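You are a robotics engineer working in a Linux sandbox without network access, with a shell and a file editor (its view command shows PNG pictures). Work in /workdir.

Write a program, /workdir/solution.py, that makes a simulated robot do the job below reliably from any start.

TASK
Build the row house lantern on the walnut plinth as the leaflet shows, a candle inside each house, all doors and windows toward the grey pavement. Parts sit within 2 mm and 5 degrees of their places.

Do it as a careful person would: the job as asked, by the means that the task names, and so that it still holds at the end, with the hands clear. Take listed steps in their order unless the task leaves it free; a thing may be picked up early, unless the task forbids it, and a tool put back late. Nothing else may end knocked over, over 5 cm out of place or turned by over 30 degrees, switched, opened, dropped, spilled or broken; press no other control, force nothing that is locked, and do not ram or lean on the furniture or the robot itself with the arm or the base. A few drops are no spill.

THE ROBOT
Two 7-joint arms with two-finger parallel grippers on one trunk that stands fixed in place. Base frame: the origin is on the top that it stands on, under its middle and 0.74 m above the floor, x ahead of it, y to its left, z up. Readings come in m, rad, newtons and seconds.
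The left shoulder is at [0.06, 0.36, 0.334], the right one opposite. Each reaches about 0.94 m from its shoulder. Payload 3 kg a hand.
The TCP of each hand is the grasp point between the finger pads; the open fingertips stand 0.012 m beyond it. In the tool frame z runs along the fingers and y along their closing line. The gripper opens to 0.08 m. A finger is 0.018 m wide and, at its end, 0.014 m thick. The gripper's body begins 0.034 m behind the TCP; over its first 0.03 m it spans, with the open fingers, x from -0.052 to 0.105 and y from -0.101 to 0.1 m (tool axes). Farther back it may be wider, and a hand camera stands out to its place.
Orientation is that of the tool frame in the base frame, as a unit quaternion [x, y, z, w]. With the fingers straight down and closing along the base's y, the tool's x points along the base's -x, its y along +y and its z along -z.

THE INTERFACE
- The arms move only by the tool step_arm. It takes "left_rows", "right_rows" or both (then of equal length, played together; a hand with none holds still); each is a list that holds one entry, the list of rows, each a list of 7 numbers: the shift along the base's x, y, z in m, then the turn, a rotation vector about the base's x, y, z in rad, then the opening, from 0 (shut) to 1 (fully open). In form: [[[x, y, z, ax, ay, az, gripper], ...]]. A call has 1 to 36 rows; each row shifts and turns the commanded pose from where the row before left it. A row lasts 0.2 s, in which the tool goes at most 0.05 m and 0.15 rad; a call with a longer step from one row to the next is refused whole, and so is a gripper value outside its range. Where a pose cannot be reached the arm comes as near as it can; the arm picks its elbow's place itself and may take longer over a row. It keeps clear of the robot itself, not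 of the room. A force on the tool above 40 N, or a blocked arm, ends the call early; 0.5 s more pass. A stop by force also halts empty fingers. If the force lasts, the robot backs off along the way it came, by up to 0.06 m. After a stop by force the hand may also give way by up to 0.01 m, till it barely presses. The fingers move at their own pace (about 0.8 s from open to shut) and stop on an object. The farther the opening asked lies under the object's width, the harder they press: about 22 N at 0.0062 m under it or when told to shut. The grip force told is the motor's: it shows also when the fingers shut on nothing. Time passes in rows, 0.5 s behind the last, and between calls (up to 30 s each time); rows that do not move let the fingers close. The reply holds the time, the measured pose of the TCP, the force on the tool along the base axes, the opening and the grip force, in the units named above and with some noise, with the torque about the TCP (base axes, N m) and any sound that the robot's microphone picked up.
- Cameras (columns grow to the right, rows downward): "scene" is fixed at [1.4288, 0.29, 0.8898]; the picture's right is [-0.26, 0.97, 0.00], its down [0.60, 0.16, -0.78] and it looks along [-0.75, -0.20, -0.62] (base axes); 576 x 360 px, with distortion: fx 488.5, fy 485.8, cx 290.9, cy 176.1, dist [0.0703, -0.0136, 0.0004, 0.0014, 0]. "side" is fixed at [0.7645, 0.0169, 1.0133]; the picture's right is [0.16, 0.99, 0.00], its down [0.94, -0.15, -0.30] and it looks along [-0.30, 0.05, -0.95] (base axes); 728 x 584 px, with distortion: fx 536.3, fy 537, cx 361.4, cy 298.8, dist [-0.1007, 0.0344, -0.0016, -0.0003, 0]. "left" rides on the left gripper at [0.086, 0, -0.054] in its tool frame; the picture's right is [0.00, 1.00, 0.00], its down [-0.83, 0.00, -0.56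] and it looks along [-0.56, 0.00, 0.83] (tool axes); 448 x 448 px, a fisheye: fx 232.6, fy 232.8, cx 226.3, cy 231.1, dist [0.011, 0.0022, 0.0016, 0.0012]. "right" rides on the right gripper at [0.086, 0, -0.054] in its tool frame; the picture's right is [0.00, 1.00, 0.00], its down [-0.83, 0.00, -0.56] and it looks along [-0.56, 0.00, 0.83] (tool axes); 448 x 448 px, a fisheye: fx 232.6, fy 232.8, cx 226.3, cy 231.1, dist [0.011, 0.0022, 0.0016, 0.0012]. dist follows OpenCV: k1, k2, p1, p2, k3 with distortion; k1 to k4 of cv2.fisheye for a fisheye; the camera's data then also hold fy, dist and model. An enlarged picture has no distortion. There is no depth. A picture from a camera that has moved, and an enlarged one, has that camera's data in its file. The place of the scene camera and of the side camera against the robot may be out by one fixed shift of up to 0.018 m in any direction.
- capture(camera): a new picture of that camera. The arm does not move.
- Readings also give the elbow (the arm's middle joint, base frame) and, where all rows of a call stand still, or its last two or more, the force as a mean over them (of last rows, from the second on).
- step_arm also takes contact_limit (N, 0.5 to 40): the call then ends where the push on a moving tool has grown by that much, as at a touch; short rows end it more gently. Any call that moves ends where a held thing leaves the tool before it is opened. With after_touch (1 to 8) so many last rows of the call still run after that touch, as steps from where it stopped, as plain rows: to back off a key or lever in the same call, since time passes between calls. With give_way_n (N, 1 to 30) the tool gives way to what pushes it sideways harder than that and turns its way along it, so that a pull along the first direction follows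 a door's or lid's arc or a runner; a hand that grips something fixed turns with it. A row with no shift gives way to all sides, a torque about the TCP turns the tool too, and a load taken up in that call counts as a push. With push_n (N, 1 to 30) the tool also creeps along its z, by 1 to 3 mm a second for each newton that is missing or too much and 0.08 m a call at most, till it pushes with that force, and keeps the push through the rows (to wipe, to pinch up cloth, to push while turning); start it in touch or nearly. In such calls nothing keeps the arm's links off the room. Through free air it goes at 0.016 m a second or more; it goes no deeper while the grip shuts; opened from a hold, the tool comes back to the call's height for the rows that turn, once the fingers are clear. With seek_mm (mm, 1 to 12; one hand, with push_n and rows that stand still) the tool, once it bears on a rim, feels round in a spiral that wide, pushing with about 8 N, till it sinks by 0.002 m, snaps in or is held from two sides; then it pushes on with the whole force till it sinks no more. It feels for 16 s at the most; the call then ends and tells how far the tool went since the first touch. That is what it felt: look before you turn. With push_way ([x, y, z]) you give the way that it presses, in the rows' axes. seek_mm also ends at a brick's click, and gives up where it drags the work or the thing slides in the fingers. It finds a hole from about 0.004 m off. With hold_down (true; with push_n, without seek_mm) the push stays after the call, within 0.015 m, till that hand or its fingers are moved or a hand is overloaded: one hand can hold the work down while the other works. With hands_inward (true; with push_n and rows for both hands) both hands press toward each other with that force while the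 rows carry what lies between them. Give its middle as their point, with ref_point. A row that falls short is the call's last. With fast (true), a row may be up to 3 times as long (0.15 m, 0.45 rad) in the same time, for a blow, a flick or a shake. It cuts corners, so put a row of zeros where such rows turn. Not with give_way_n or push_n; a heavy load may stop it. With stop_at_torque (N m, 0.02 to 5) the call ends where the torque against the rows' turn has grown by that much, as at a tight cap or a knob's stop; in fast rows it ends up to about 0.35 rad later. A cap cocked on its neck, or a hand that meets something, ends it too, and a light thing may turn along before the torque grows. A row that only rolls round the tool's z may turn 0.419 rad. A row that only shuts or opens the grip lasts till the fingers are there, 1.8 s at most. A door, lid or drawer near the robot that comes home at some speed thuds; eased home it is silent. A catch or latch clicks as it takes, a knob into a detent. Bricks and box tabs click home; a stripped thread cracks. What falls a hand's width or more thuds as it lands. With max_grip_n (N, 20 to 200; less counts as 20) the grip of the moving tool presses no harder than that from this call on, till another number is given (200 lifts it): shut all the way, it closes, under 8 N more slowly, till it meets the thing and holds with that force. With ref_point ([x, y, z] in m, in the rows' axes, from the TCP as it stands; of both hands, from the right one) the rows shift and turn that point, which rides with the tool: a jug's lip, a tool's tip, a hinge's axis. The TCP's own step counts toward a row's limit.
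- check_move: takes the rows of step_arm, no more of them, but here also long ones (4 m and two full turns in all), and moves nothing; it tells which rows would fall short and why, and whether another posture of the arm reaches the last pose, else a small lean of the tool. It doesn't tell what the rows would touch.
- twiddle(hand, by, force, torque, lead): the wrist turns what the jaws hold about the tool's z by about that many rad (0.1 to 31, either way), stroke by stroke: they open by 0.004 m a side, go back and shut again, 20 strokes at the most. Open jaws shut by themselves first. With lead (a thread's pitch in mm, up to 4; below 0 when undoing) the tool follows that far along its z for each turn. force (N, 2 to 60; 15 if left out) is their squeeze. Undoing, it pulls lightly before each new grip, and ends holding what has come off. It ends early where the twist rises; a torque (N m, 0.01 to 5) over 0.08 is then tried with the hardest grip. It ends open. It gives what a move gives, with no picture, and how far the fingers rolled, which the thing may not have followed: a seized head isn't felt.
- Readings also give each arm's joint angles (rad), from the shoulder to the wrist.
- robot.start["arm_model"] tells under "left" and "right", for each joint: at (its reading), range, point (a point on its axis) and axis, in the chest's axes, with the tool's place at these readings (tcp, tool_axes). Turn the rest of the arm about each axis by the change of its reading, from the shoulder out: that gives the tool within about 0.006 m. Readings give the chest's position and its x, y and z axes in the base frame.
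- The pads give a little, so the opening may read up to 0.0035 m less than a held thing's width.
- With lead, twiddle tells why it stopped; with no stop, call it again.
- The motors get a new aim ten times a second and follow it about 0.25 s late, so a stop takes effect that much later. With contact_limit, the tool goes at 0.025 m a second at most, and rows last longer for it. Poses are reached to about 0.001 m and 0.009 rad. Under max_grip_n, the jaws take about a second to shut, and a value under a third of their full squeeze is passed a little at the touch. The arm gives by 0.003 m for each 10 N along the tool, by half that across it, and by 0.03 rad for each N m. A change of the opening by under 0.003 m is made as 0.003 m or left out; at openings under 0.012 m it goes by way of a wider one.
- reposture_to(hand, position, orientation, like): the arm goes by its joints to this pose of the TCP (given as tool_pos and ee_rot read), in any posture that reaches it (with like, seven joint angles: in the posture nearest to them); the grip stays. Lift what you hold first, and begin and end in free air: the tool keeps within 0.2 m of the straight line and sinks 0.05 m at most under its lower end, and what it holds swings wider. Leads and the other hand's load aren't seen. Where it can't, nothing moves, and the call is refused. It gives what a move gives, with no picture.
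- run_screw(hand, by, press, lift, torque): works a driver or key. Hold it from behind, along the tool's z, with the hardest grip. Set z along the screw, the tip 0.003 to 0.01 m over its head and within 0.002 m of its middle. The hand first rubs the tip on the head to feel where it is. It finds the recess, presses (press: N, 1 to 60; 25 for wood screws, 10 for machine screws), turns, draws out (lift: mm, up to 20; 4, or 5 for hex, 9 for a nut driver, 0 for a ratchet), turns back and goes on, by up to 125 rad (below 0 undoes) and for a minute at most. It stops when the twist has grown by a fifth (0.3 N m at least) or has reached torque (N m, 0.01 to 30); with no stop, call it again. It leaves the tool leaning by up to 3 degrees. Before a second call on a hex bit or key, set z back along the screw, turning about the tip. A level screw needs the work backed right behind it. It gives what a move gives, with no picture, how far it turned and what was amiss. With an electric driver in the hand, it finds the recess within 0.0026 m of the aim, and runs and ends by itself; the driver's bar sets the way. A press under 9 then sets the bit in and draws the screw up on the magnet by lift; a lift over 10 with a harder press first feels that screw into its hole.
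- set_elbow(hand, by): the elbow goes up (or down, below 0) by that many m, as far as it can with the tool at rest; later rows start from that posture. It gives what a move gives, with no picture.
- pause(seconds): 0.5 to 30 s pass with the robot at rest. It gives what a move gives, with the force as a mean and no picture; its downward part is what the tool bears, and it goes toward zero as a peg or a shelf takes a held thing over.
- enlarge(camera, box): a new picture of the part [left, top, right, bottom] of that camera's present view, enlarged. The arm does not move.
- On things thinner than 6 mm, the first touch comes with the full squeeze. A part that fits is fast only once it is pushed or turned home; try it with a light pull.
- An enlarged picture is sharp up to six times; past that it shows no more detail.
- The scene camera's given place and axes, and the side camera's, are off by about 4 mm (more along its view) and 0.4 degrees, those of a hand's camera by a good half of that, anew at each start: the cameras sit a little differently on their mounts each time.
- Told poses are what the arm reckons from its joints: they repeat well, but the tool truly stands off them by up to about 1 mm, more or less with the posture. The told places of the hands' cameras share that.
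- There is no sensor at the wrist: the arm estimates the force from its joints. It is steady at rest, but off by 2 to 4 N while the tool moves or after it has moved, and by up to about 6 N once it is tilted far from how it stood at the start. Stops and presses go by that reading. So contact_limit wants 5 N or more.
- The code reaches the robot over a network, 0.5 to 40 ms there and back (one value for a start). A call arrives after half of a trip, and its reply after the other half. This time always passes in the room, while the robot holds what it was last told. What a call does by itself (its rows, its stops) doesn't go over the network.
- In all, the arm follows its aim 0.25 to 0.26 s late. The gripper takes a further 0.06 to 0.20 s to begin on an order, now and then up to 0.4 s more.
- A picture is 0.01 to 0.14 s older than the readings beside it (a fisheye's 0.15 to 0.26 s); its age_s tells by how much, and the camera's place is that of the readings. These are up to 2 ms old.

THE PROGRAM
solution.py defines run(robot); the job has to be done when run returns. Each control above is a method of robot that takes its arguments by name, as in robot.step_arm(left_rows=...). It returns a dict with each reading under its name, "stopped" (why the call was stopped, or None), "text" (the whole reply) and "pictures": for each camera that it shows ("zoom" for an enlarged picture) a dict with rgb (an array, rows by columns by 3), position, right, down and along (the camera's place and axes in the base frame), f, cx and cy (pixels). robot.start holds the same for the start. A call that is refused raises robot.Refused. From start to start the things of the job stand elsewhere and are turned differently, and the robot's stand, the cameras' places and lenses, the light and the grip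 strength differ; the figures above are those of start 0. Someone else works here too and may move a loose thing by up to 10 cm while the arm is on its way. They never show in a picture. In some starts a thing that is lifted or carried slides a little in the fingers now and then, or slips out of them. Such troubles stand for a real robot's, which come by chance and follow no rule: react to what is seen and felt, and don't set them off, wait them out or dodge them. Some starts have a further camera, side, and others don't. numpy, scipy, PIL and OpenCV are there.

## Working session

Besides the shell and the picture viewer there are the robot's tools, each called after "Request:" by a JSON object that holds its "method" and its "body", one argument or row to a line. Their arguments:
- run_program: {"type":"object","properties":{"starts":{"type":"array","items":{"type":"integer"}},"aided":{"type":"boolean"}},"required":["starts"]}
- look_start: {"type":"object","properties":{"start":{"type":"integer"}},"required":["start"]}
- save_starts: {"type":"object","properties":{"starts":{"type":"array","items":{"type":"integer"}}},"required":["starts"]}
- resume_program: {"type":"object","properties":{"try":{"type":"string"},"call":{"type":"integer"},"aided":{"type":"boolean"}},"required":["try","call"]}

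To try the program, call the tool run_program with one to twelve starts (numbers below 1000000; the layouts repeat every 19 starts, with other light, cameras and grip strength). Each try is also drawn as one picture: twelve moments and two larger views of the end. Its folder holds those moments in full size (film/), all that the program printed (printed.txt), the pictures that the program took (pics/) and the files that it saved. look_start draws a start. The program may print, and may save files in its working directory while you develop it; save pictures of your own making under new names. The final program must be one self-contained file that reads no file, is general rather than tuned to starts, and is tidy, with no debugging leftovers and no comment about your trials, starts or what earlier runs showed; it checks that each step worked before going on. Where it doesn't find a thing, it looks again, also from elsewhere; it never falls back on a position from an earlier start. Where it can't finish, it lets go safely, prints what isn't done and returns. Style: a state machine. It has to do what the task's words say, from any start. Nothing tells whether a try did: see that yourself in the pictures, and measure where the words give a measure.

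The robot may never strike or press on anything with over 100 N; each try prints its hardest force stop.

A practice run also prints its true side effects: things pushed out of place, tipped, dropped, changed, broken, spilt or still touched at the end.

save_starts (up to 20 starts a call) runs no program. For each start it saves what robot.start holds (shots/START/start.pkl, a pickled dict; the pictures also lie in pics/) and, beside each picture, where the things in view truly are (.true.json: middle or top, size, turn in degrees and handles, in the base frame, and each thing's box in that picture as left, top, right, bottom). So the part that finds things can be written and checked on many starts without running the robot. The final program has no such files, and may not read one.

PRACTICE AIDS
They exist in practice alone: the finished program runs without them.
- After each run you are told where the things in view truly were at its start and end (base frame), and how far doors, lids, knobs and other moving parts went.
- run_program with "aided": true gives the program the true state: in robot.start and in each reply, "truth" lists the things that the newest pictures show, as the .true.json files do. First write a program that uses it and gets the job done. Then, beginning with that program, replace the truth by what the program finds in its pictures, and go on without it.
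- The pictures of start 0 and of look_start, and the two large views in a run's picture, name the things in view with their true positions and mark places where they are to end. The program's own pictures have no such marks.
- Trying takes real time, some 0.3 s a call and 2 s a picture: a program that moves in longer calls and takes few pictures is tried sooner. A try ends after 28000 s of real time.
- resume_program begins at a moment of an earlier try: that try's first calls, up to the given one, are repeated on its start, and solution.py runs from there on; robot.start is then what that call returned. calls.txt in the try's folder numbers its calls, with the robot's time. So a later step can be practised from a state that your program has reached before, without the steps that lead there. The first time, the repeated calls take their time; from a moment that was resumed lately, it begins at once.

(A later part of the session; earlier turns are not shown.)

View /tmp/side0.png

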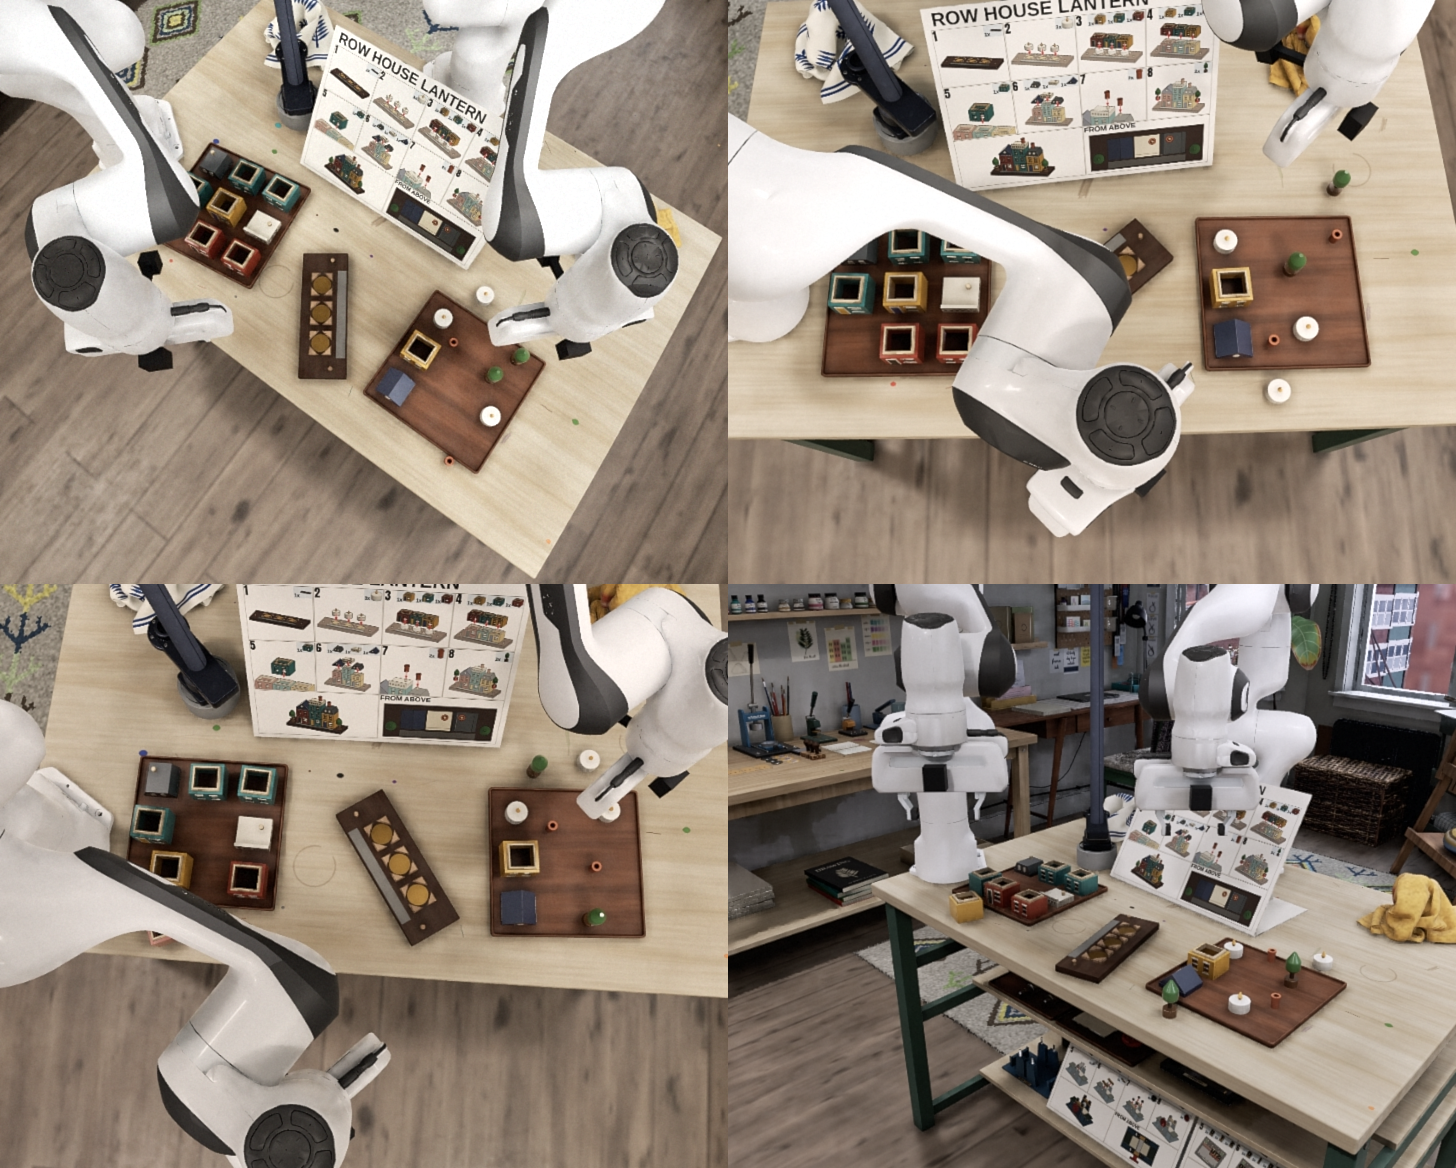

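View /tmp/side4.png

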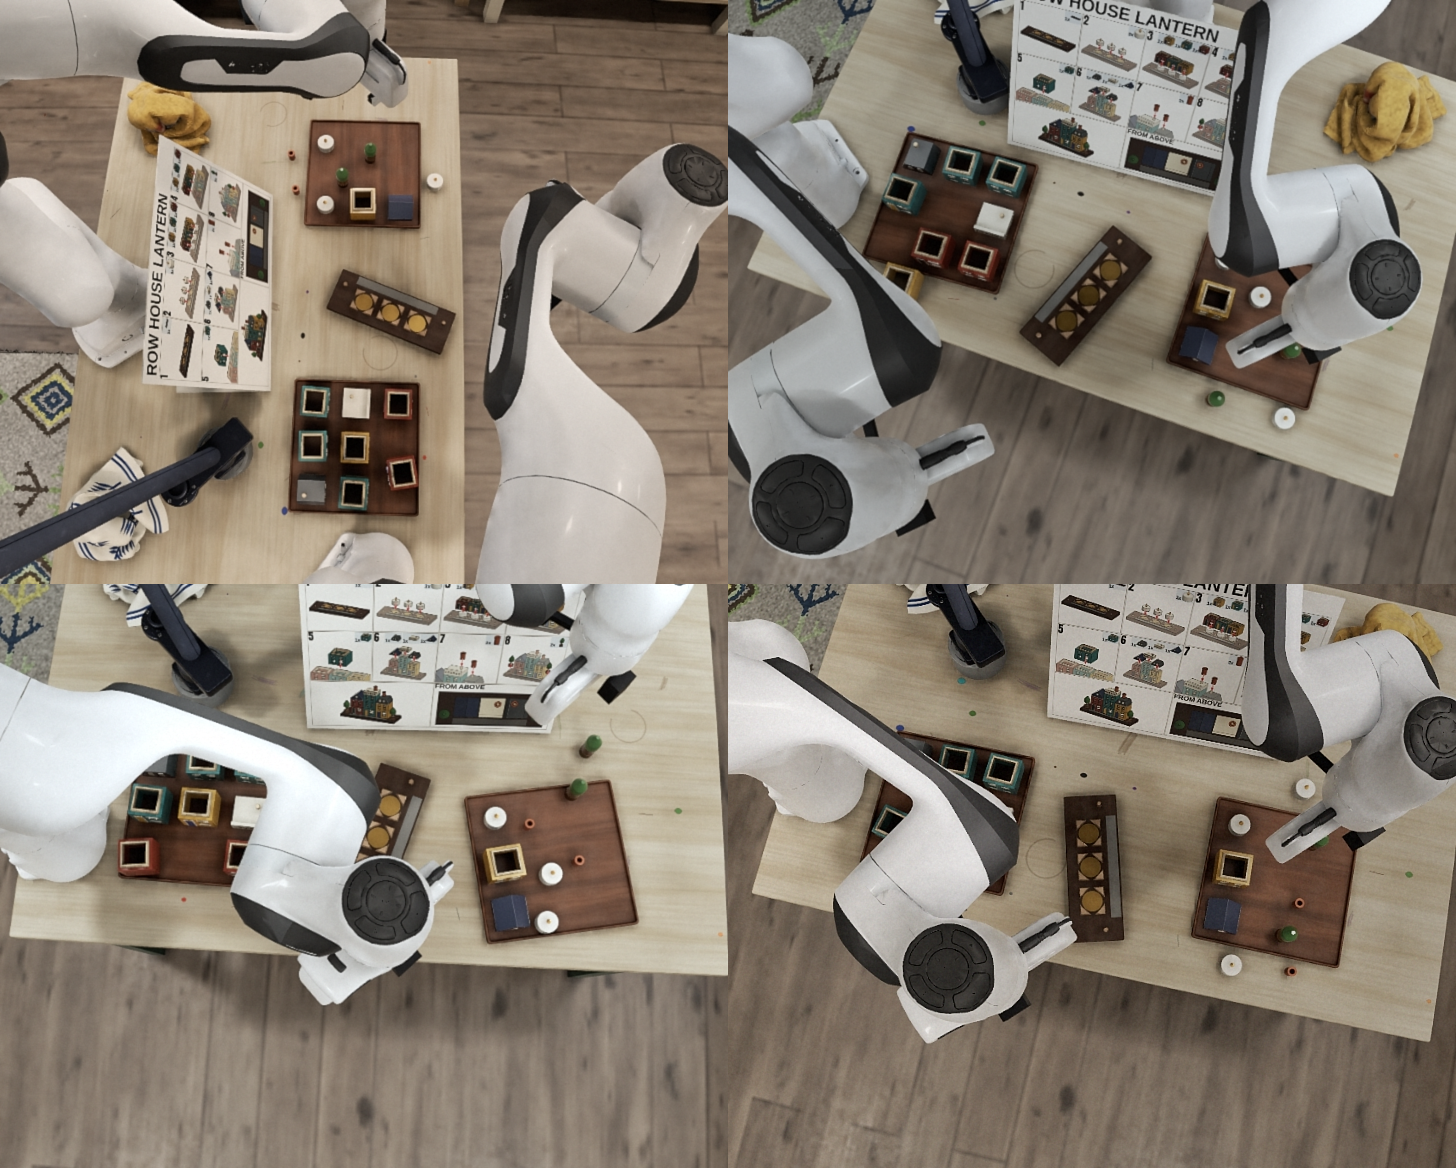

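View /tmp/side8.png

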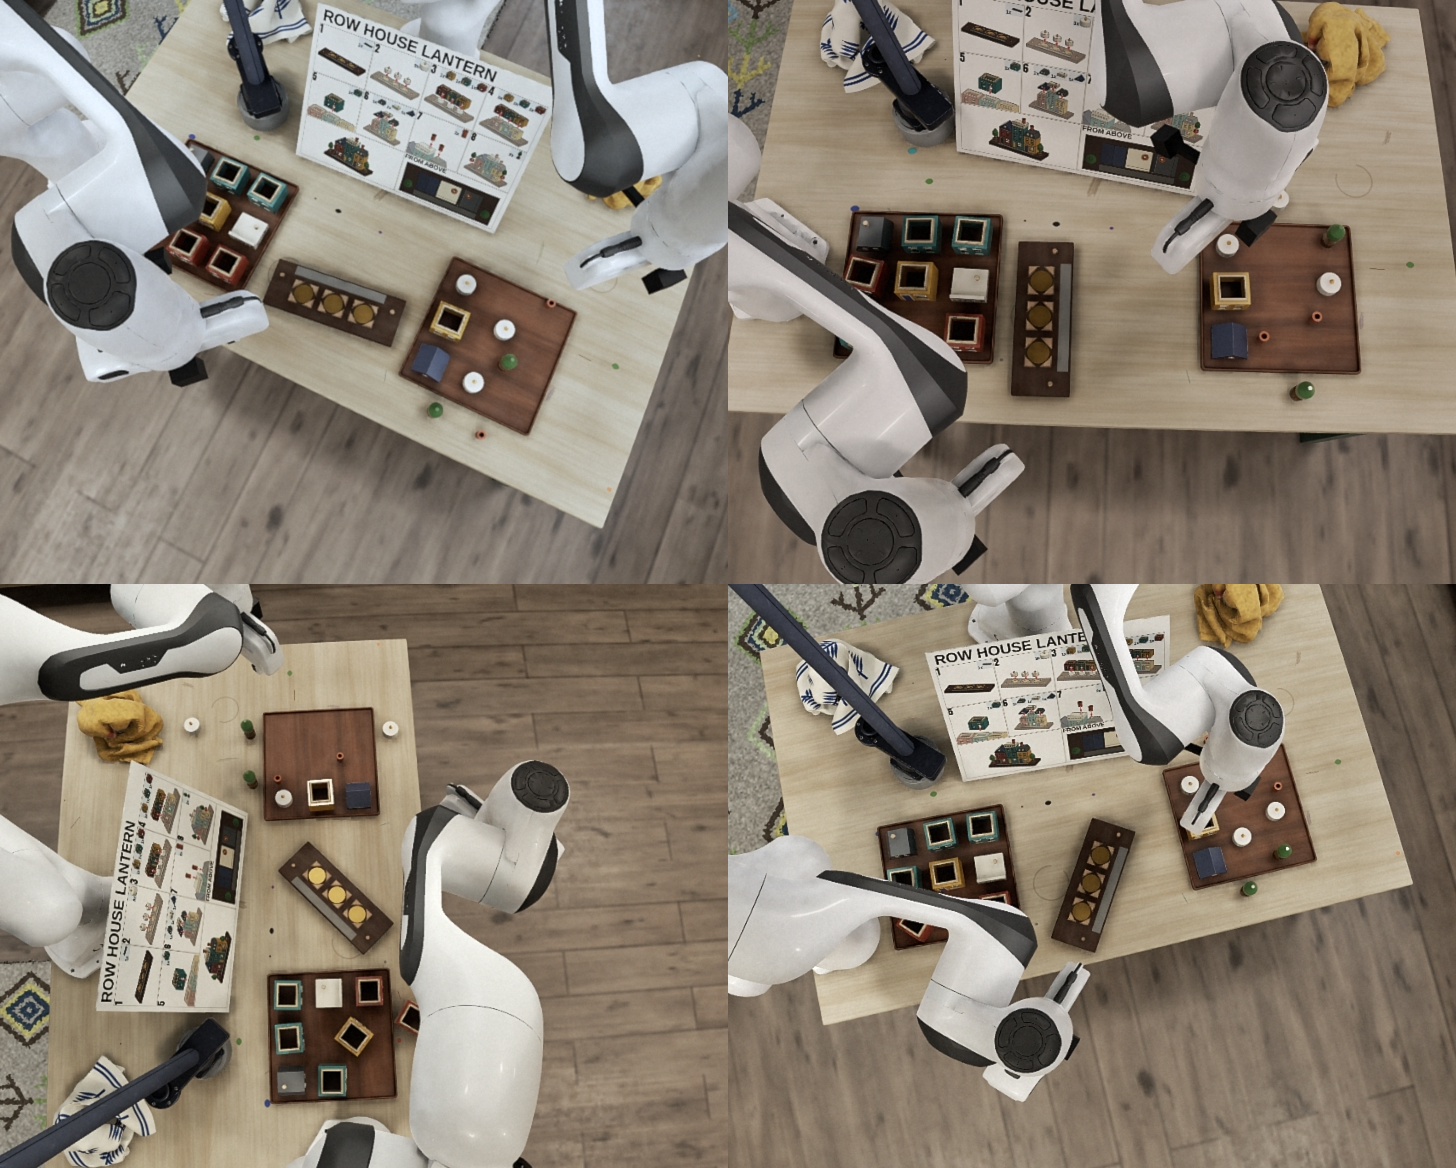

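```bash
cd /workdir; python3 -c "
import pickle,numpy as np
np.set_printoptions(precision=3,suppress=True,linewidth=200)
for s in range(19):
    d=pickle.load(open(f'shots/{s}/start.pkl','rb'))
    print(s,d['left_tool_pos'],d['left_ee_rot'],d['right_tool_pos'],d['right_ee_rot'],d['chest position'],d['arm_model']['left']['point'][0],d['arm_model']['right']['point'][0])
    for c in ['scene','side','left','right']:
        p=d['pictures'][c]; print('    ',c,p['position'],p['along'],p['f'],p['rgb'].shape,p['model'])
"
```

```text
0 [0.6232, 0.313, 0.2589] [-0.001, 1.0, 0.0, 0.001] [0.5521, -0.2279, 0.2702] [-0.001, 1.0, 0.0, 0.0] [-0.0002, -0.0001, 0.3342] [0.06, 0.36, 0.0] [0.06, -0.36, 0.0]
     scene [1.429 0.29  0.89 ] [-0.755 -0.204 -0.624] 488.5 (360, 576, 3) radial
     side [0.764 0.017 1.013] [-0.297  0.048 -0.954] 536.3 (584, 728, 3) radial
     left [0.537 0.313 0.313] [ 0.564  0.003 -0.826] 232.6 (448, 448, 3) fisheye
     right [ 0.467 -0.228  0.324] [ 0.562  0.002 -0.827] 232.6 (448, 448, 3) fisheye
1 [0.537, 0.2847, 0.2883] [0.0, 1.0, 0.0, 0.0] [0.6297, -0.1777, 0.2859] [0.001, 1.0, 0.0, 0.0] [0.0002, -0.0, 0.3338] [0.06, 0.36, 0.0] [0.06, -0.36, 0.0]
     scene [1.145 0.397 0.657] [-0.717 -0.381 -0.584] 434.7 (360, 576, 3) radial
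     side [ 0.664 -0.249  1.064] [-0.211  0.221 -0.952] 711.5 (584, 728, 3) radial
     left [0.451 0.285 0.343] [ 0.562 -0.    -0.827] 232.6 (448, 448, 3) fisheye
     right [ 0.544 -0.178  0.34 ] [ 0.562 -0.001 -0.827] 232.6 (448, 448, 3) fisheye
2 [0.5771, 0.3146, 0.2417] [0.0, 1.0, 0.0, 0.0] [0.6211, -0.2604, 0.2759] [0.0, 1.0, 0.0, 0.0] [0.0001, 0.0, 0.334] [0.06, 0.36, 0.0] [0.06, -0.36, 0.0]
     scene [1.294 0.296 1.092] [-0.649 -0.2   -0.734] 488.5 (360, 576, 3) radial
     side [ 0.574 -0.147  1.093] [-0.131  0.114 -0.985] 669.8 (584, 728, 3) radial
     left [0.492 0.315 0.296] [ 0.562  0.001 -0.827] 232.6 (448, 448, 3) fisheye
     right [ 0.535 -0.26   0.33 ] [ 0.563  0.001 -0.827] 232.6 (448, 448, 3) fisheye
3 [0.5394, 0.1487, 0.2722] [0.0, 1.0, 0.0, 0.0] [0.6103, -0.249, 0.324] [0.0, 1.0, 0.0, 0.001] [-0.0001, -0.0001, 0.334] [0.06, 0.36, 0.0] [0.06, -0.36, 0.0]
     scene [1.    0.25  0.896] [-0.57  -0.239 -0.787] 396.9 (360, 576, 3) radial
     side [ 1.663 -0.038  0.652] [-0.922  0.011 -0.387] 714.3 (584, 728, 3) radial
     left [0.453 0.149 0.327] [ 0.562 -0.001 -0.827] 232.6 (448, 448, 3) fisheye
     right [ 0.524 -0.249  0.378] [ 0.564 -0.001 -0.826] 232.6 (448, 448, 3) fisheye
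4 [0.588, 0.256, 0.334] [0.0, 1.0, 0.0, 0.0] [0.6045, -0.1881, 0.3481] [-0.001, 1.0, 0.0, 0.0] [0.0002, -0.0, 0.3339] [0.06, 0.36, 0.0] [0.06, -0.36, 0.0]
     scene [1.422 0.396 0.807] [-0.792 -0.278 -0.544] 488.5 (360, 576, 3) radial
     side [ 0.239 -0.131  1.041] [ 0.157  0.166 -0.974] 513.6 (584, 728, 3) radial
     left [0.503 0.256 0.389] [ 0.564  0.001 -0.826] 232.6 (448, 448, 3) fisheye
     right [ 0.519 -0.188  0.402] [ 0.564  0.002 -0.826] 232.6 (448, 448, 3) fisheye
5 [0.6408, 0.2019, 0.2459] [0.0, 1.0, 0.0, 0.0] [0.6059, -0.2941, 0.3455] [0.0, 1.0, 0.0, 0.0] [0.0, -0.0002, 0.3339] [0.06, 0.36, 0.0] [0.06, -0.36, 0.0]
     scene [ 0.28  -0.634  0.832] [ 0.139  0.587 -0.798] 488.5 (360, 576, 3) radial
     side [ 0.641 -0.092  1.071] [-0.183  0.088 -0.979] 622.4 (584, 728, 3) radial
     left [0.555 0.201 0.3  ] [ 0.561 -0.001 -0.828] 232.6 (448, 448, 3) fisheye
     right [ 0.52  -0.294  0.399] [ 0.561 -0.002 -0.828] 232.6 (448, 448, 3) fisheye
6 [0.4784, 0.3257, 0.2698] [-0.001, 1.0, 0.0, -0.001] [0.55, -0.1004, 0.2846] [0.0, 1.0, 0.0, 0.0] [-0.0001, 0.0001, 0.3339] [0.06, 0.36, 0.0] [0.06, -0.36, 0.0]
     scene [1.044 0.312 0.811] [-0.633 -0.286 -0.719] 410.4 (360, 576, 3) radial
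     side [ 0.598 -0.167  1.095] [-0.136  0.121 -0.983] 671.8 (584, 728, 3) radial
     left [0.392 0.325 0.325] [ 0.56   0.    -0.828] 232.6 (448, 448, 3) fisheye
     right [ 0.464 -0.101  0.338] [ 0.561 -0.001 -0.828] 232.6 (448, 448, 3) fisheye
7 [0.5958, 0.2205, 0.2763] [0.0, 1.0, 0.001, 0.0] [0.5396, -0.2331, 0.2965] [0.0, 1.0, 0.0, 0.0] [0.0001, 0.0002, 0.3341] [0.06, 0.36, 0.0] [0.06, -0.36, 0.0]
     scene [1.367 0.106 1.022] [-0.701 -0.047 -0.712] 488.5 (360, 576, 3) radial
     side [ 0.605 -0.144  1.064] [-0.133  0.086 -0.987] 626.7 (584, 728, 3) radial
     left [0.511 0.22  0.331] [ 0.562  0.    -0.827] 232.6 (448, 448, 3) fisheye
     right [ 0.454 -0.233  0.35 ] [ 0.562 -0.001 -0.827] 232.6 (448, 448, 3) fisheye
8 [0.5957, 0.3631, 0.3452] [0.0, 1.0, 0.0, 0.0] [0.5167, -0.1876, 0.3411] [-0.001, 1.0, 0.0, 0.0] [-0.0, -0.0001, 0.3341] [0.06, 0.36, 0.0] [0.06, -0.36, 0.0]
     scene [ 0.329 -0.752  0.693] [ 0.107  0.76  -0.64 ] 488.5 (360, 576, 3) radial
     side [ 0.694 -0.029  1.042] [-0.234  0.08  -0.969] 575.5 (584, 728, 3) radial
     left [0.51  0.363 0.4  ] [ 0.563 -0.001 -0.826] 232.6 (448, 448, 3) fisheye
     right [ 0.431 -0.187  0.395] [ 0.562 -0.    -0.827] 232.6 (448, 448, 3) fisheye
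9 [0.5253, 0.1012, 0.3104] [0.0, 1.0, 0.0, 0.0] [0.5639, -0.3472, 0.2724] [0.0, 1.0, 0.0, 0.0] [-0.0001, -0.0, 0.3339] [0.06, 0.36, 0.0] [0.06, -0.36, 0.0]
     scene [1.202 0.144 0.646] [-0.788 -0.16  -0.595] 420.7 (360, 576, 3) radial
     side [ 0.633 -0.209  1.041] [-0.191  0.18  -0.965] 663.2 (584, 728, 3) radial
     left [0.44  0.101 0.365] [ 0.563 -0.    -0.827] 232.6 (448, 448, 3) fisheye
     right [ 0.478 -0.347  0.326] [ 0.563  0.    -0.826] 232.6 (448, 448, 3) fisheye
10 [0.5689, 0.3709, 0.3317] [0.0, 1.0, 0.0, 0.0] [0.601, -0.1487, 0.26] [0.0, 1.0, 0.0, 0.0] [0.0, -0.0, 0.334] [0.06, 0.36, 0.0] [0.06, -0.36, 0.0]
     scene [1.202 0.176 0.725] [-0.759 -0.091 -0.645] 412.5 (360, 576, 3) radial
     side [ 0.292 -0.147  1.131] [ 0.145  0.131 -0.981] 544.9 (584, 728, 3) radial
     left [0.483 0.37  0.386] [ 0.562 -0.    -0.827] 232.6 (448, 448, 3) fisheye
     right [ 0.515 -0.149  0.314] [ 0.562  0.    -0.827] 232.6 (448, 448, 3) fisheye
11 [0.5288, 0.1824, 0.2878] [0.001, 1.0, 0.0, 0.0] [0.4986, -0.2796, 0.3365] [0.001, 1.0, 0.0, -0.001] [-0.0001, -0.0001, 0.3342] [0.06, 0.36, 0.0] [0.06, -0.36, 0.0]
     scene [ 0.953 -0.012  0.893] [-0.573  0.017 -0.819] 403.8 (360, 576, 3) radial
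     side [ 0.523 -0.199  1.394] [-0.077  0.126 -0.989] 714.3 (584, 728, 3) radial
     left [0.443 0.183 0.342] [ 0.562 -0.001 -0.827] 232.6 (448, 448, 3) fisheye
     right [ 0.413 -0.279  0.391] [ 0.56  -0.002 -0.829] 232.6 (448, 448, 3) fisheye
12 [0.6191, 0.2314, 0.2762] [0.001, 1.0, 0.0, 0.0] [0.4971, -0.2778, 0.2527] [0.0, 1.0, 0.0, 0.0] [0.0001, -0.0001, 0.3341] [0.06, 0.36, 0.0] [0.06, -0.36, 0.0]
     scene [1.2   0.005 0.636] [-0.802  0.037 -0.596] 405.5 (360, 576, 3) radial
     side [ 0.674 -0.161  1.02 ] [-0.228  0.173 -0.958] 677.3 (584, 728, 3) radial
     left [0.533 0.232 0.331] [ 0.563 -0.001 -0.827] 232.6 (448, 448, 3) fisheye
     right [ 0.412 -0.278  0.307] [ 0.562 -0.001 -0.827] 232.6 (448, 448, 3) fisheye
13 [0.5712, 0.2546, 0.3141] [0.0, 1.0, 0.0, 0.0] [0.5617, -0.1898, 0.3379] [-0.003, 1.0, 0.001, 0.0] [-0.0001, -0.0001, 0.334] [0.06, 0.36, 0.0] [0.06, -0.36, 0.0]
     scene [ 1.198 -0.018  0.64 ] [-0.798  0.018 -0.602] 404.0 (360, 576, 3) radial
     side [ 0.205 -0.072  1.026] [ 0.201  0.081 -0.976] 527.1 (584, 728, 3) radial
     left [0.485 0.255 0.369] [ 0.561 -0.002 -0.828] 232.6 (448, 448, 3) fisheye
     right [ 0.475 -0.191  0.391] [ 0.562  0.002 -0.827] 232.6 (448, 448, 3) fisheye
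14 [0.4363, 0.3166, 0.3359] [0.0, 1.0, 0.001, 0.0] [0.6944, -0.3604, 0.2412] [0.0, 1.0, 0.0, 0.0] [0.0, 0.0, 0.334] [0.06, 0.36, 0.0] [0.06, -0.36, 0.0]
     scene [1.116 0.096 0.85 ] [-0.646 -0.138 -0.751] 384.9 (360, 576, 3) radial
     side [ 0.971 -0.26   1.352] [-0.397  0.199 -0.896] 714.3 (584, 728, 3) radial
     left [0.351 0.317 0.391] [ 0.562  0.    -0.827] 232.6 (448, 448, 3) fisheye
     right [ 0.608 -0.36   0.295] [ 0.562 -0.    -0.827] 232.6 (448, 448, 3) fisheye
15 [0.5156, 0.2179, 0.2737] [0.0, 1.0, 0.0, 0.0] [0.5728, -0.3059, 0.2829] [0.0, 1.0, 0.0, 0.0] [-0.0002, -0.0, 0.3342] [0.06, 0.36, 0.0] [0.06, -0.36, 0.0]
     scene [ 1.149 -0.059  0.707] [-0.768  0.073 -0.636] 452.7 (360, 576, 3) radial
     side [ 0.773 -0.159  1.355] [-0.25   0.129 -0.96 ] 714.3 (584, 728, 3) radial
     left [0.43  0.218 0.328] [ 0.562  0.001 -0.827] 232.6 (448, 448, 3) fisheye
     right [ 0.487 -0.306  0.337] [ 0.561  0.001 -0.828] 232.6 (448, 448, 3) fisheye
16 [0.5127, 0.2233, 0.3298] [0.0, 1.0, 0.0, 0.0] [0.6944, -0.3599, 0.2407] [0.0, 1.0, 0.0, -0.001] [0.0001, 0.0002, 0.3339] [0.06, 0.36, 0.0] [0.06, -0.36, 0.0]
     scene [1.403 0.079 1.044] [-0.72  -0.084 -0.689] 488.5 (360, 576, 3) radial
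     side [ 0.522 -0.352  1.054] [-0.111  0.413 -0.904] 681.5 (584, 728, 3) radial
     left [0.427 0.223 0.385] [ 0.561 -0.    -0.828] 232.6 (448, 448, 3) fisheye
     right [ 0.608 -0.36   0.294] [ 0.561 -0.001 -0.828] 232.6 (448, 448, 3) fisheye
17 [0.4969, 0.2323, 0.2916] [0.0, 1.0, 0.0, 0.0] [0.5468, -0.1863, 0.3079] [0.001, 1.0, 0.0, 0.001] [0.0001, 0.0, 0.3338] [0.06, 0.36, 0.0] [0.06, -0.36, 0.0]
     scene [1.141 0.178 0.684] [-0.767 -0.119 -0.63 ] 415.6 (360, 576, 3) radial
     side [ 0.522 -0.262  1.021] [-0.09   0.265 -0.96 ] 643.1 (584, 728, 3) radial
     left [0.411 0.232 0.346] [ 0.562  0.    -0.827] 232.6 (448, 448, 3) fisheye
     right [ 0.461 -0.186  0.361] [ 0.563 -0.    -0.826] 232.6 (448, 448, 3) fisheye
18 [0.5205, 0.2071, 0.2485] [0.0, 1.0, 0.0, 0.001] [0.6261, -0.282, 0.2857] [0.001, 1.0, 0.0, 0.0] [0.0, -0.0002, 0.334] [0.06, 0.36, 0.0] [0.06, -0.36, 0.0]
     scene [1.082 0.051 0.876] [-0.645 -0.029 -0.764] 410.8 (360, 576, 3) radial
     side [ 0.814 -0.302  1.389] [-0.285  0.221 -0.933] 714.3 (584, 728, 3) radial
     left [0.435 0.207 0.303] [ 0.563 -0.002 -0.827] 232.6 (448, 448, 3) fisheye
     right [ 0.54  -0.282  0.339] [ 0.562 -0.001 -0.827] 232.6 (448, 448, 3) fisheye
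```

```bash
cd /workdir; cat > solution.py <<'EOF'
def run(robot):
    print([ (t['name'],t['centre']) for t in robot.start.get('truth',[])] if isinstance(robot.start.get('truth'),list) else robot.start.get('truth'))
    for box in ([185,0,500,200],[190,10,350,110],[340,0,500,100],[200,85,360,190],[345,80,500,180],[345,115,490,175],[215,125,345,190],[460,200,660,410]):
        r=robot.enlarge(camera='side',box=box)
        print(r['text'], {k:(v if k!='rgb' else v.shape) for k,v in r['pictures']['zoom'].items()})
    print(r.keys())
EOF
```

```text
(no output)
```

Request:
{"method": "run_program", "body": {
  "starts": [1],
  "aided": true
}}

```text
start 1: the program ran to its end; ended at 0 s after 8 calls; force stops 0; side effects: none; picture: runs/002_start1/film.png
truly, at the start (base frame, m): walnut plinth middle [0.426, 0.013, 0.013], turned -95.0 degrees; battery candle middle [0.521, 0.21, 0.021], turned 43.0 degrees; red ground floor piece middle [0.283, -0.255, 0.029], turned 45.0 degrees; red upper floor piece middle [0.341, -0.196, 0.026], turned 44.0 degrees; gable roof piece middle [0.634, 0.097, 0.023], turned 46.0 degrees; battery candle middle [0.704, 0.187, 0.021], turned -172.0 degrees; teal ground floor piece middle [0.168, -0.257, 0.029], turned 42.0 degrees; teal upper floor piece middle [0.228, -0.083, 0.026], turned 42.0 degrees; teal upper floor piece middle [0.17, -0.141, 0.026], turned 47.0 degrees; flat roof piece middle [0.285, -0.139, 0.017], turned 44.0 degrees; chimney pot middle [0.643, 0.339, 0.016], turned -16.0 degrees; battery candle middle [0.734, 0.085, 0.016], turned -24.0 degrees; yellow ground floor piece middle [0.226, -0.198, 0.029], turned 45.0 degrees; yellow upper floor piece middle [0.578, 0.153, 0.026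], turned 47.0 degrees; mansard roof piece middle [0.111, -0.2, 0.023], turned 45.0 degrees; chimney pot middle [0.679, 0.136, 0.016], turned 73.0 degrees
truly, at the end (base frame, m): walnut plinth middle [0.426, 0.013, 0.013], turned -95.0 degrees; battery candle middle [0.521, 0.21, 0.021], turned 43.0 degrees; red ground floor piece middle [0.283, -0.255, 0.029], turned 45.0 degrees; red upper floor piece middle [0.341, -0.196, 0.026], turned 44.0 degrees; gable roof piece middle [0.634, 0.097, 0.023], turned 46.0 degrees; battery candle middle [0.704, 0.187, 0.021], turned -172.0 degrees; teal ground floor piece middle [0.168, -0.257, 0.029], turned 42.0 degrees; teal upper floor piece middle [0.228, -0.083, 0.026], turned 42.0 degrees; teal upper floor piece middle [0.17, -0.141, 0.026], turned 47.0 degrees; flat roof piece middle [0.285, -0.139, 0.017], turned 44.0 degrees; chimney pot middle [0.643, 0.339, 0.016], turned -16.0 degrees; battery candle middle [0.734, 0.085, 0.016], turned -24.0 degrees; yellow ground floor piece middle [0.226, -0.198, 0.029], turned 45.0 degrees; yellow upper floor piece middle [0.578, 0.153, 0.026], turned 47.0 degrees; mansard roof piece middle [0.111, -0.2, 0.023], turned 45.0 degrees; chimney pot middle [0.679, 0.136, 0.016], turned 73.0 degrees
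nd cy of its own {'position': array([ 0.6639, -0.249 ,  1.0637]), 'right': array([0.7227, 0.6912, 0.    ]), 'down': array([ 0.6581, -0.6881, -0.3057]), 'along': array([-0.2113,  0.2209, -0.9521]), 'f': 1610.7, 'cx': 407.7, 'cy': 706.2, 'age_s': 0.034, 'rgb': (581, 728, 3)}
4.46 times; it has an f, cx and cy of its own {'position': array([ 0.6639, -0.249 ,  1.0637]), 'right': array([0.7227, 0.6912, 0.    ]), 'down': array([ 0.6581, -0.6881, -0.3057]), 'along': array([-0.2113,  0.2209, -0.9521]), 'f': 3170.7, 'cx': 779.1, 'cy': 1368.3, 'age_s': 0.021, 'rgb': (581, 728, 3)}
4.46 times; it has an f, cx and cy of its own {'position': array([ 0.6639, -0.249 ,  1.0637]), 'right': array([0.7227, 0.6912, 0.    ]), 'down': array([ 0.6581, -0.6881, -0.3057]), 'along': array([-0.2113,  0.2209, -0.9521]), 'f': 3175.7, 'cx': 96.6, 'cy': 1392.4, 'age_s': 0.041, 'rgb': (581, 728, 3)}
4.49 times; it has an f, cx and cy of its own {'position': array([ 0.6639, -0.249 ,  1.0637]), 'right': array([0.7227, 0.6912, 0.    ]), 'down': array([ 0.6581, -0.6881, -0.3057]), 'along': array([-0.2113,  0.2209, -0.9521]), 'f': 3195.9, 'cx': 734.0, 'cy': 1020.4, 'age_s': 0.027, 'rgb': (581, 728, 3)}
4.64 times; it has an f, cx and cy of its own {'position': array([ 0.6639, -0.249 ,  1.0637]), 'right': array([0.7227, 0.6912, 0.    ]), 'down': array([ 0.6581, -0.6881, -0.3057]), 'along': array([-0.2113,  0.2209, -0.9521]), 'f': 3302.3, 'cx': 76.7, 'cy': 1079.3, 'age_s': 0.024, 'rgb': (581, 728, 3)}
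4.98 times; it has an f, cx and cy of its own {'position': array([ 0.6639, -0.249 ,  1.0637]), 'right': array([0.7227, 0.6912, 0.    ]), 'down': array([ 0.6581, -0.6881, -0.3057]), 'along': array([-0.2113,  0.2209, -0.9521]), 'f': 3542.4, 'cx': 81.8, 'cy': 1059.9, 'age_s': 0.034, 'rgb': (581, 728, 3)}
5.54 times; it has an f, cx and cy of its own {'position': array([ 0.6639, -0.249 ,  1.0637]), 'right': array([0.7227, 0.6912, 0.    ]), 'down': array([ 0.6581, -0.6881, -0.3057]), 'along': array([-0.2113,  0.2209, -0.9521]), 'f': 3944.7, 'cx': 819.1, 'cy': 1077.4, 'age_s': 0.031, 'rgb': (581, 728, 3)}
2.72 times; it has an f, cx and cy of its own {'position': array([ 0.6639, -0.249 ,  1.0637]), 'right': array([0.7227, 0.6912, 0.    ]), 'down': array([ 0.6581, -0.6881, -0.3057]), 'along': array([-0.2113,  0.2209, -0.9521]), 'f': 1932.7, 'cx': -184.4, 'cy': 272.5, 'age_s': 0.041, 'rgb': (581, 728, 3)}
dict_keys(['stopped', 'text', '2.72 times; it has an f, cx and cy of its own', 'truth', 'pictures'])
```

```bash
cd /workdir; ls runs/002_start1 runs/002_start1/pics; head -c 3000 runs/002_start1/printed.txt; python3 -c "
import cv2,numpy as np,glob
f=sorted(glob.glob('runs/002_start1/pics/*zoom.png'));print(f)
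ims=[cv2.imread(x) for x in f]
cv2.imwrite('/tmp/a.png',np.vstack([np.hstack(ims[1:3]),np.hstack(ims[3:5])]))
cv2.imwrite('/tmp/b.png',np.vstack([np.hstack(ims[5:7]),np.hstack([ims[0],ims[7]])]))
"
```

```text
runs/002_start1:
calls.txt
film
film.png
pics
printed.txt
solution.py

runs/002_start1/pics:
000_left.json
000_left.png
000_right.json
000_right.png
000_scene.json
000_scene.png
000_side.json
000_side.png
001_zoom.json
001_zoom.png
002_zoom.json
002_zoom.png
003_zoom.json
003_zoom.png
004_zoom.json
004_zoom.png
005_zoom.json
005_zoom.png
006_zoom.json
006_zoom.png
007_zoom.json
007_zoom.png
008_zoom.json
008_zoom.png
[('walnut plinth', [0.426, 0.013, 0.013]), ('battery candle', [0.521, 0.21, 0.021]), ('red ground floor piece', [0.283, -0.255, 0.029]), ('red upper floor piece', [0.341, -0.196, 0.026]), ('gable roof piece', [0.634, 0.097, 0.023]), ('battery candle', [0.704, 0.187, 0.021]), ('teal ground floor piece', [0.168, -0.257, 0.029]), ('teal upper floor piece', [0.228, -0.083, 0.026]), ('teal upper floor piece', [0.17, -0.141, 0.026]), ('flat roof piece', [0.285, -0.139, 0.017]), ('chimney pot', [0.643, 0.339, 0.016]), ('battery candle', [0.734, 0.085, 0.016]), ('yellow ground floor piece', [0.226, -0.198, 0.029]), ('yellow upper floor piece', [0.578, 0.153, 0.026]), ('mansard roof piece', [0.111, -0.2, 0.023]), ('chimney pot', [0.679, 0.136, 0.016])]
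2.26 times; it has an f, cx and cy of its own {'position': array([ 0.6639, -0.249 ,  1.0637]), 'right': array([0.7227, 0.6912, 0.    ]), 'down': array([ 0.6581, -0.6881, -0.3057]), 'along': array([-0.2113,  0.2209, -0.9521]), 'f': 1610.7, 'cx': 407.7, 'cy': 706.2, 'age_s': 0.034, 'rgb': (581, 728, 3)}
4.46 times; it has an f, cx and cy of its own {'position': array([ 0.6639, -0.249 ,  1.0637]), 'right': array([0.7227, 0.6912, 0.    ]), 'down': array([ 0.6581, -0.6881, -0.3057]), 'along': array([-0.2113,  0.2209, -0.9521]), 'f': 3170.7, 'cx': 779.1, 'cy': 1368.3, 'age_s': 0.021, 'rgb': (581, 728, 3)}
4.46 times; it has an f, cx and cy of its own {'position': array([ 0.6639, -0.249 ,  1.0637]), 'right': array([0.7227, 0.6912, 0.    ]), 'down': array([ 0.6581, -0.6881, -0.3057]), 'along': array([-0.2113,  0.2209, -0.9521]), 'f': 3175.7, 'cx': 96.6, 'cy': 1392.4, 'age_s': 0.041, 'rgb': (581, 728, 3)}
4.49 times; it has an f, cx and cy of its own {'position': array([ 0.6639, -0.249 ,  1.0637]), 'right': array([0.7227, 0.6912, 0.    ]), 'down': array([ 0.6581, -0.6881, -0.3057]), 'along': array([-0.2113,  0.2209, -0.9521]), 'f': 3195.9, 'cx': 734.0, 'cy': 1020.4, 'age_s': 0.027, 'rgb': (581, 728, 3)}
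4.64 times; it has an f, cx and cy of its own {'position': array([ 0.6639, -0.249 ,  1.0637]), 'right': array([0.7227, 0.6912, 0.    ]), 'down': array([ 0.6581, -0.6881, -0.3057]), 'along': array([-0.2113,  0.2209, -0.9521]), 'f': 3302.3, 'cx': 76.7, 'cy': 1079.3, 'age_s': 0.024, 'rgb': (581, 728, 3)}
4.98 times; it has an f, cx and cy of its own {'position': array([ 0.6639, -0.249 ,  1.0637]), 'right': array([0.7227, 0.6912, 0.    ]), 'down': array([ 0.6581, -0.6881, -0.3057]), 'along': array([-0.2113,  0.2209, -0.9521]), 'f': 3542.4, 'cx': 81.8, 'cy': 1059.9, 'age_s': 0.034, 'rgb': (581, 728, 3)}
5.54 times; it has an f, cx and cy of its own {'position': array([ 0.6639, -0.249 ,  1.0637]), 'right': array([0.7227, 0.6912, 0.    ]), 'down': array([ 0.6581, -0.6881, -0.3057]), 'along': array([-0.2113,  0.2209, -0.9521]), 'f': 3944.7, 'cx': 819.1, 'cy': 1077.4, 'age_s': 0.031, 'rgb': (581, 728, 3)}
2.72 times; it has an f, cx and cy of its own {'position': array([ 0.6639, -0.249 ,  1.0637]), 'right': array([0.7227, 0.6['runs/002_start1/pics/001_zoom.png', 'runs/002_start1/pics/002_zoom.png', 'runs/002_start1/pics/003_zoom.png', 'runs/002_start1/pics/004_zoom.png', 'runs/002_start1/pics/005_zoom.png', 'runs/002_start1/pics/006_zoom.png', 'runs/002_start1/pics/007_zoom.png', 'runs/002_start1/pics/008_zoom.png']
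```

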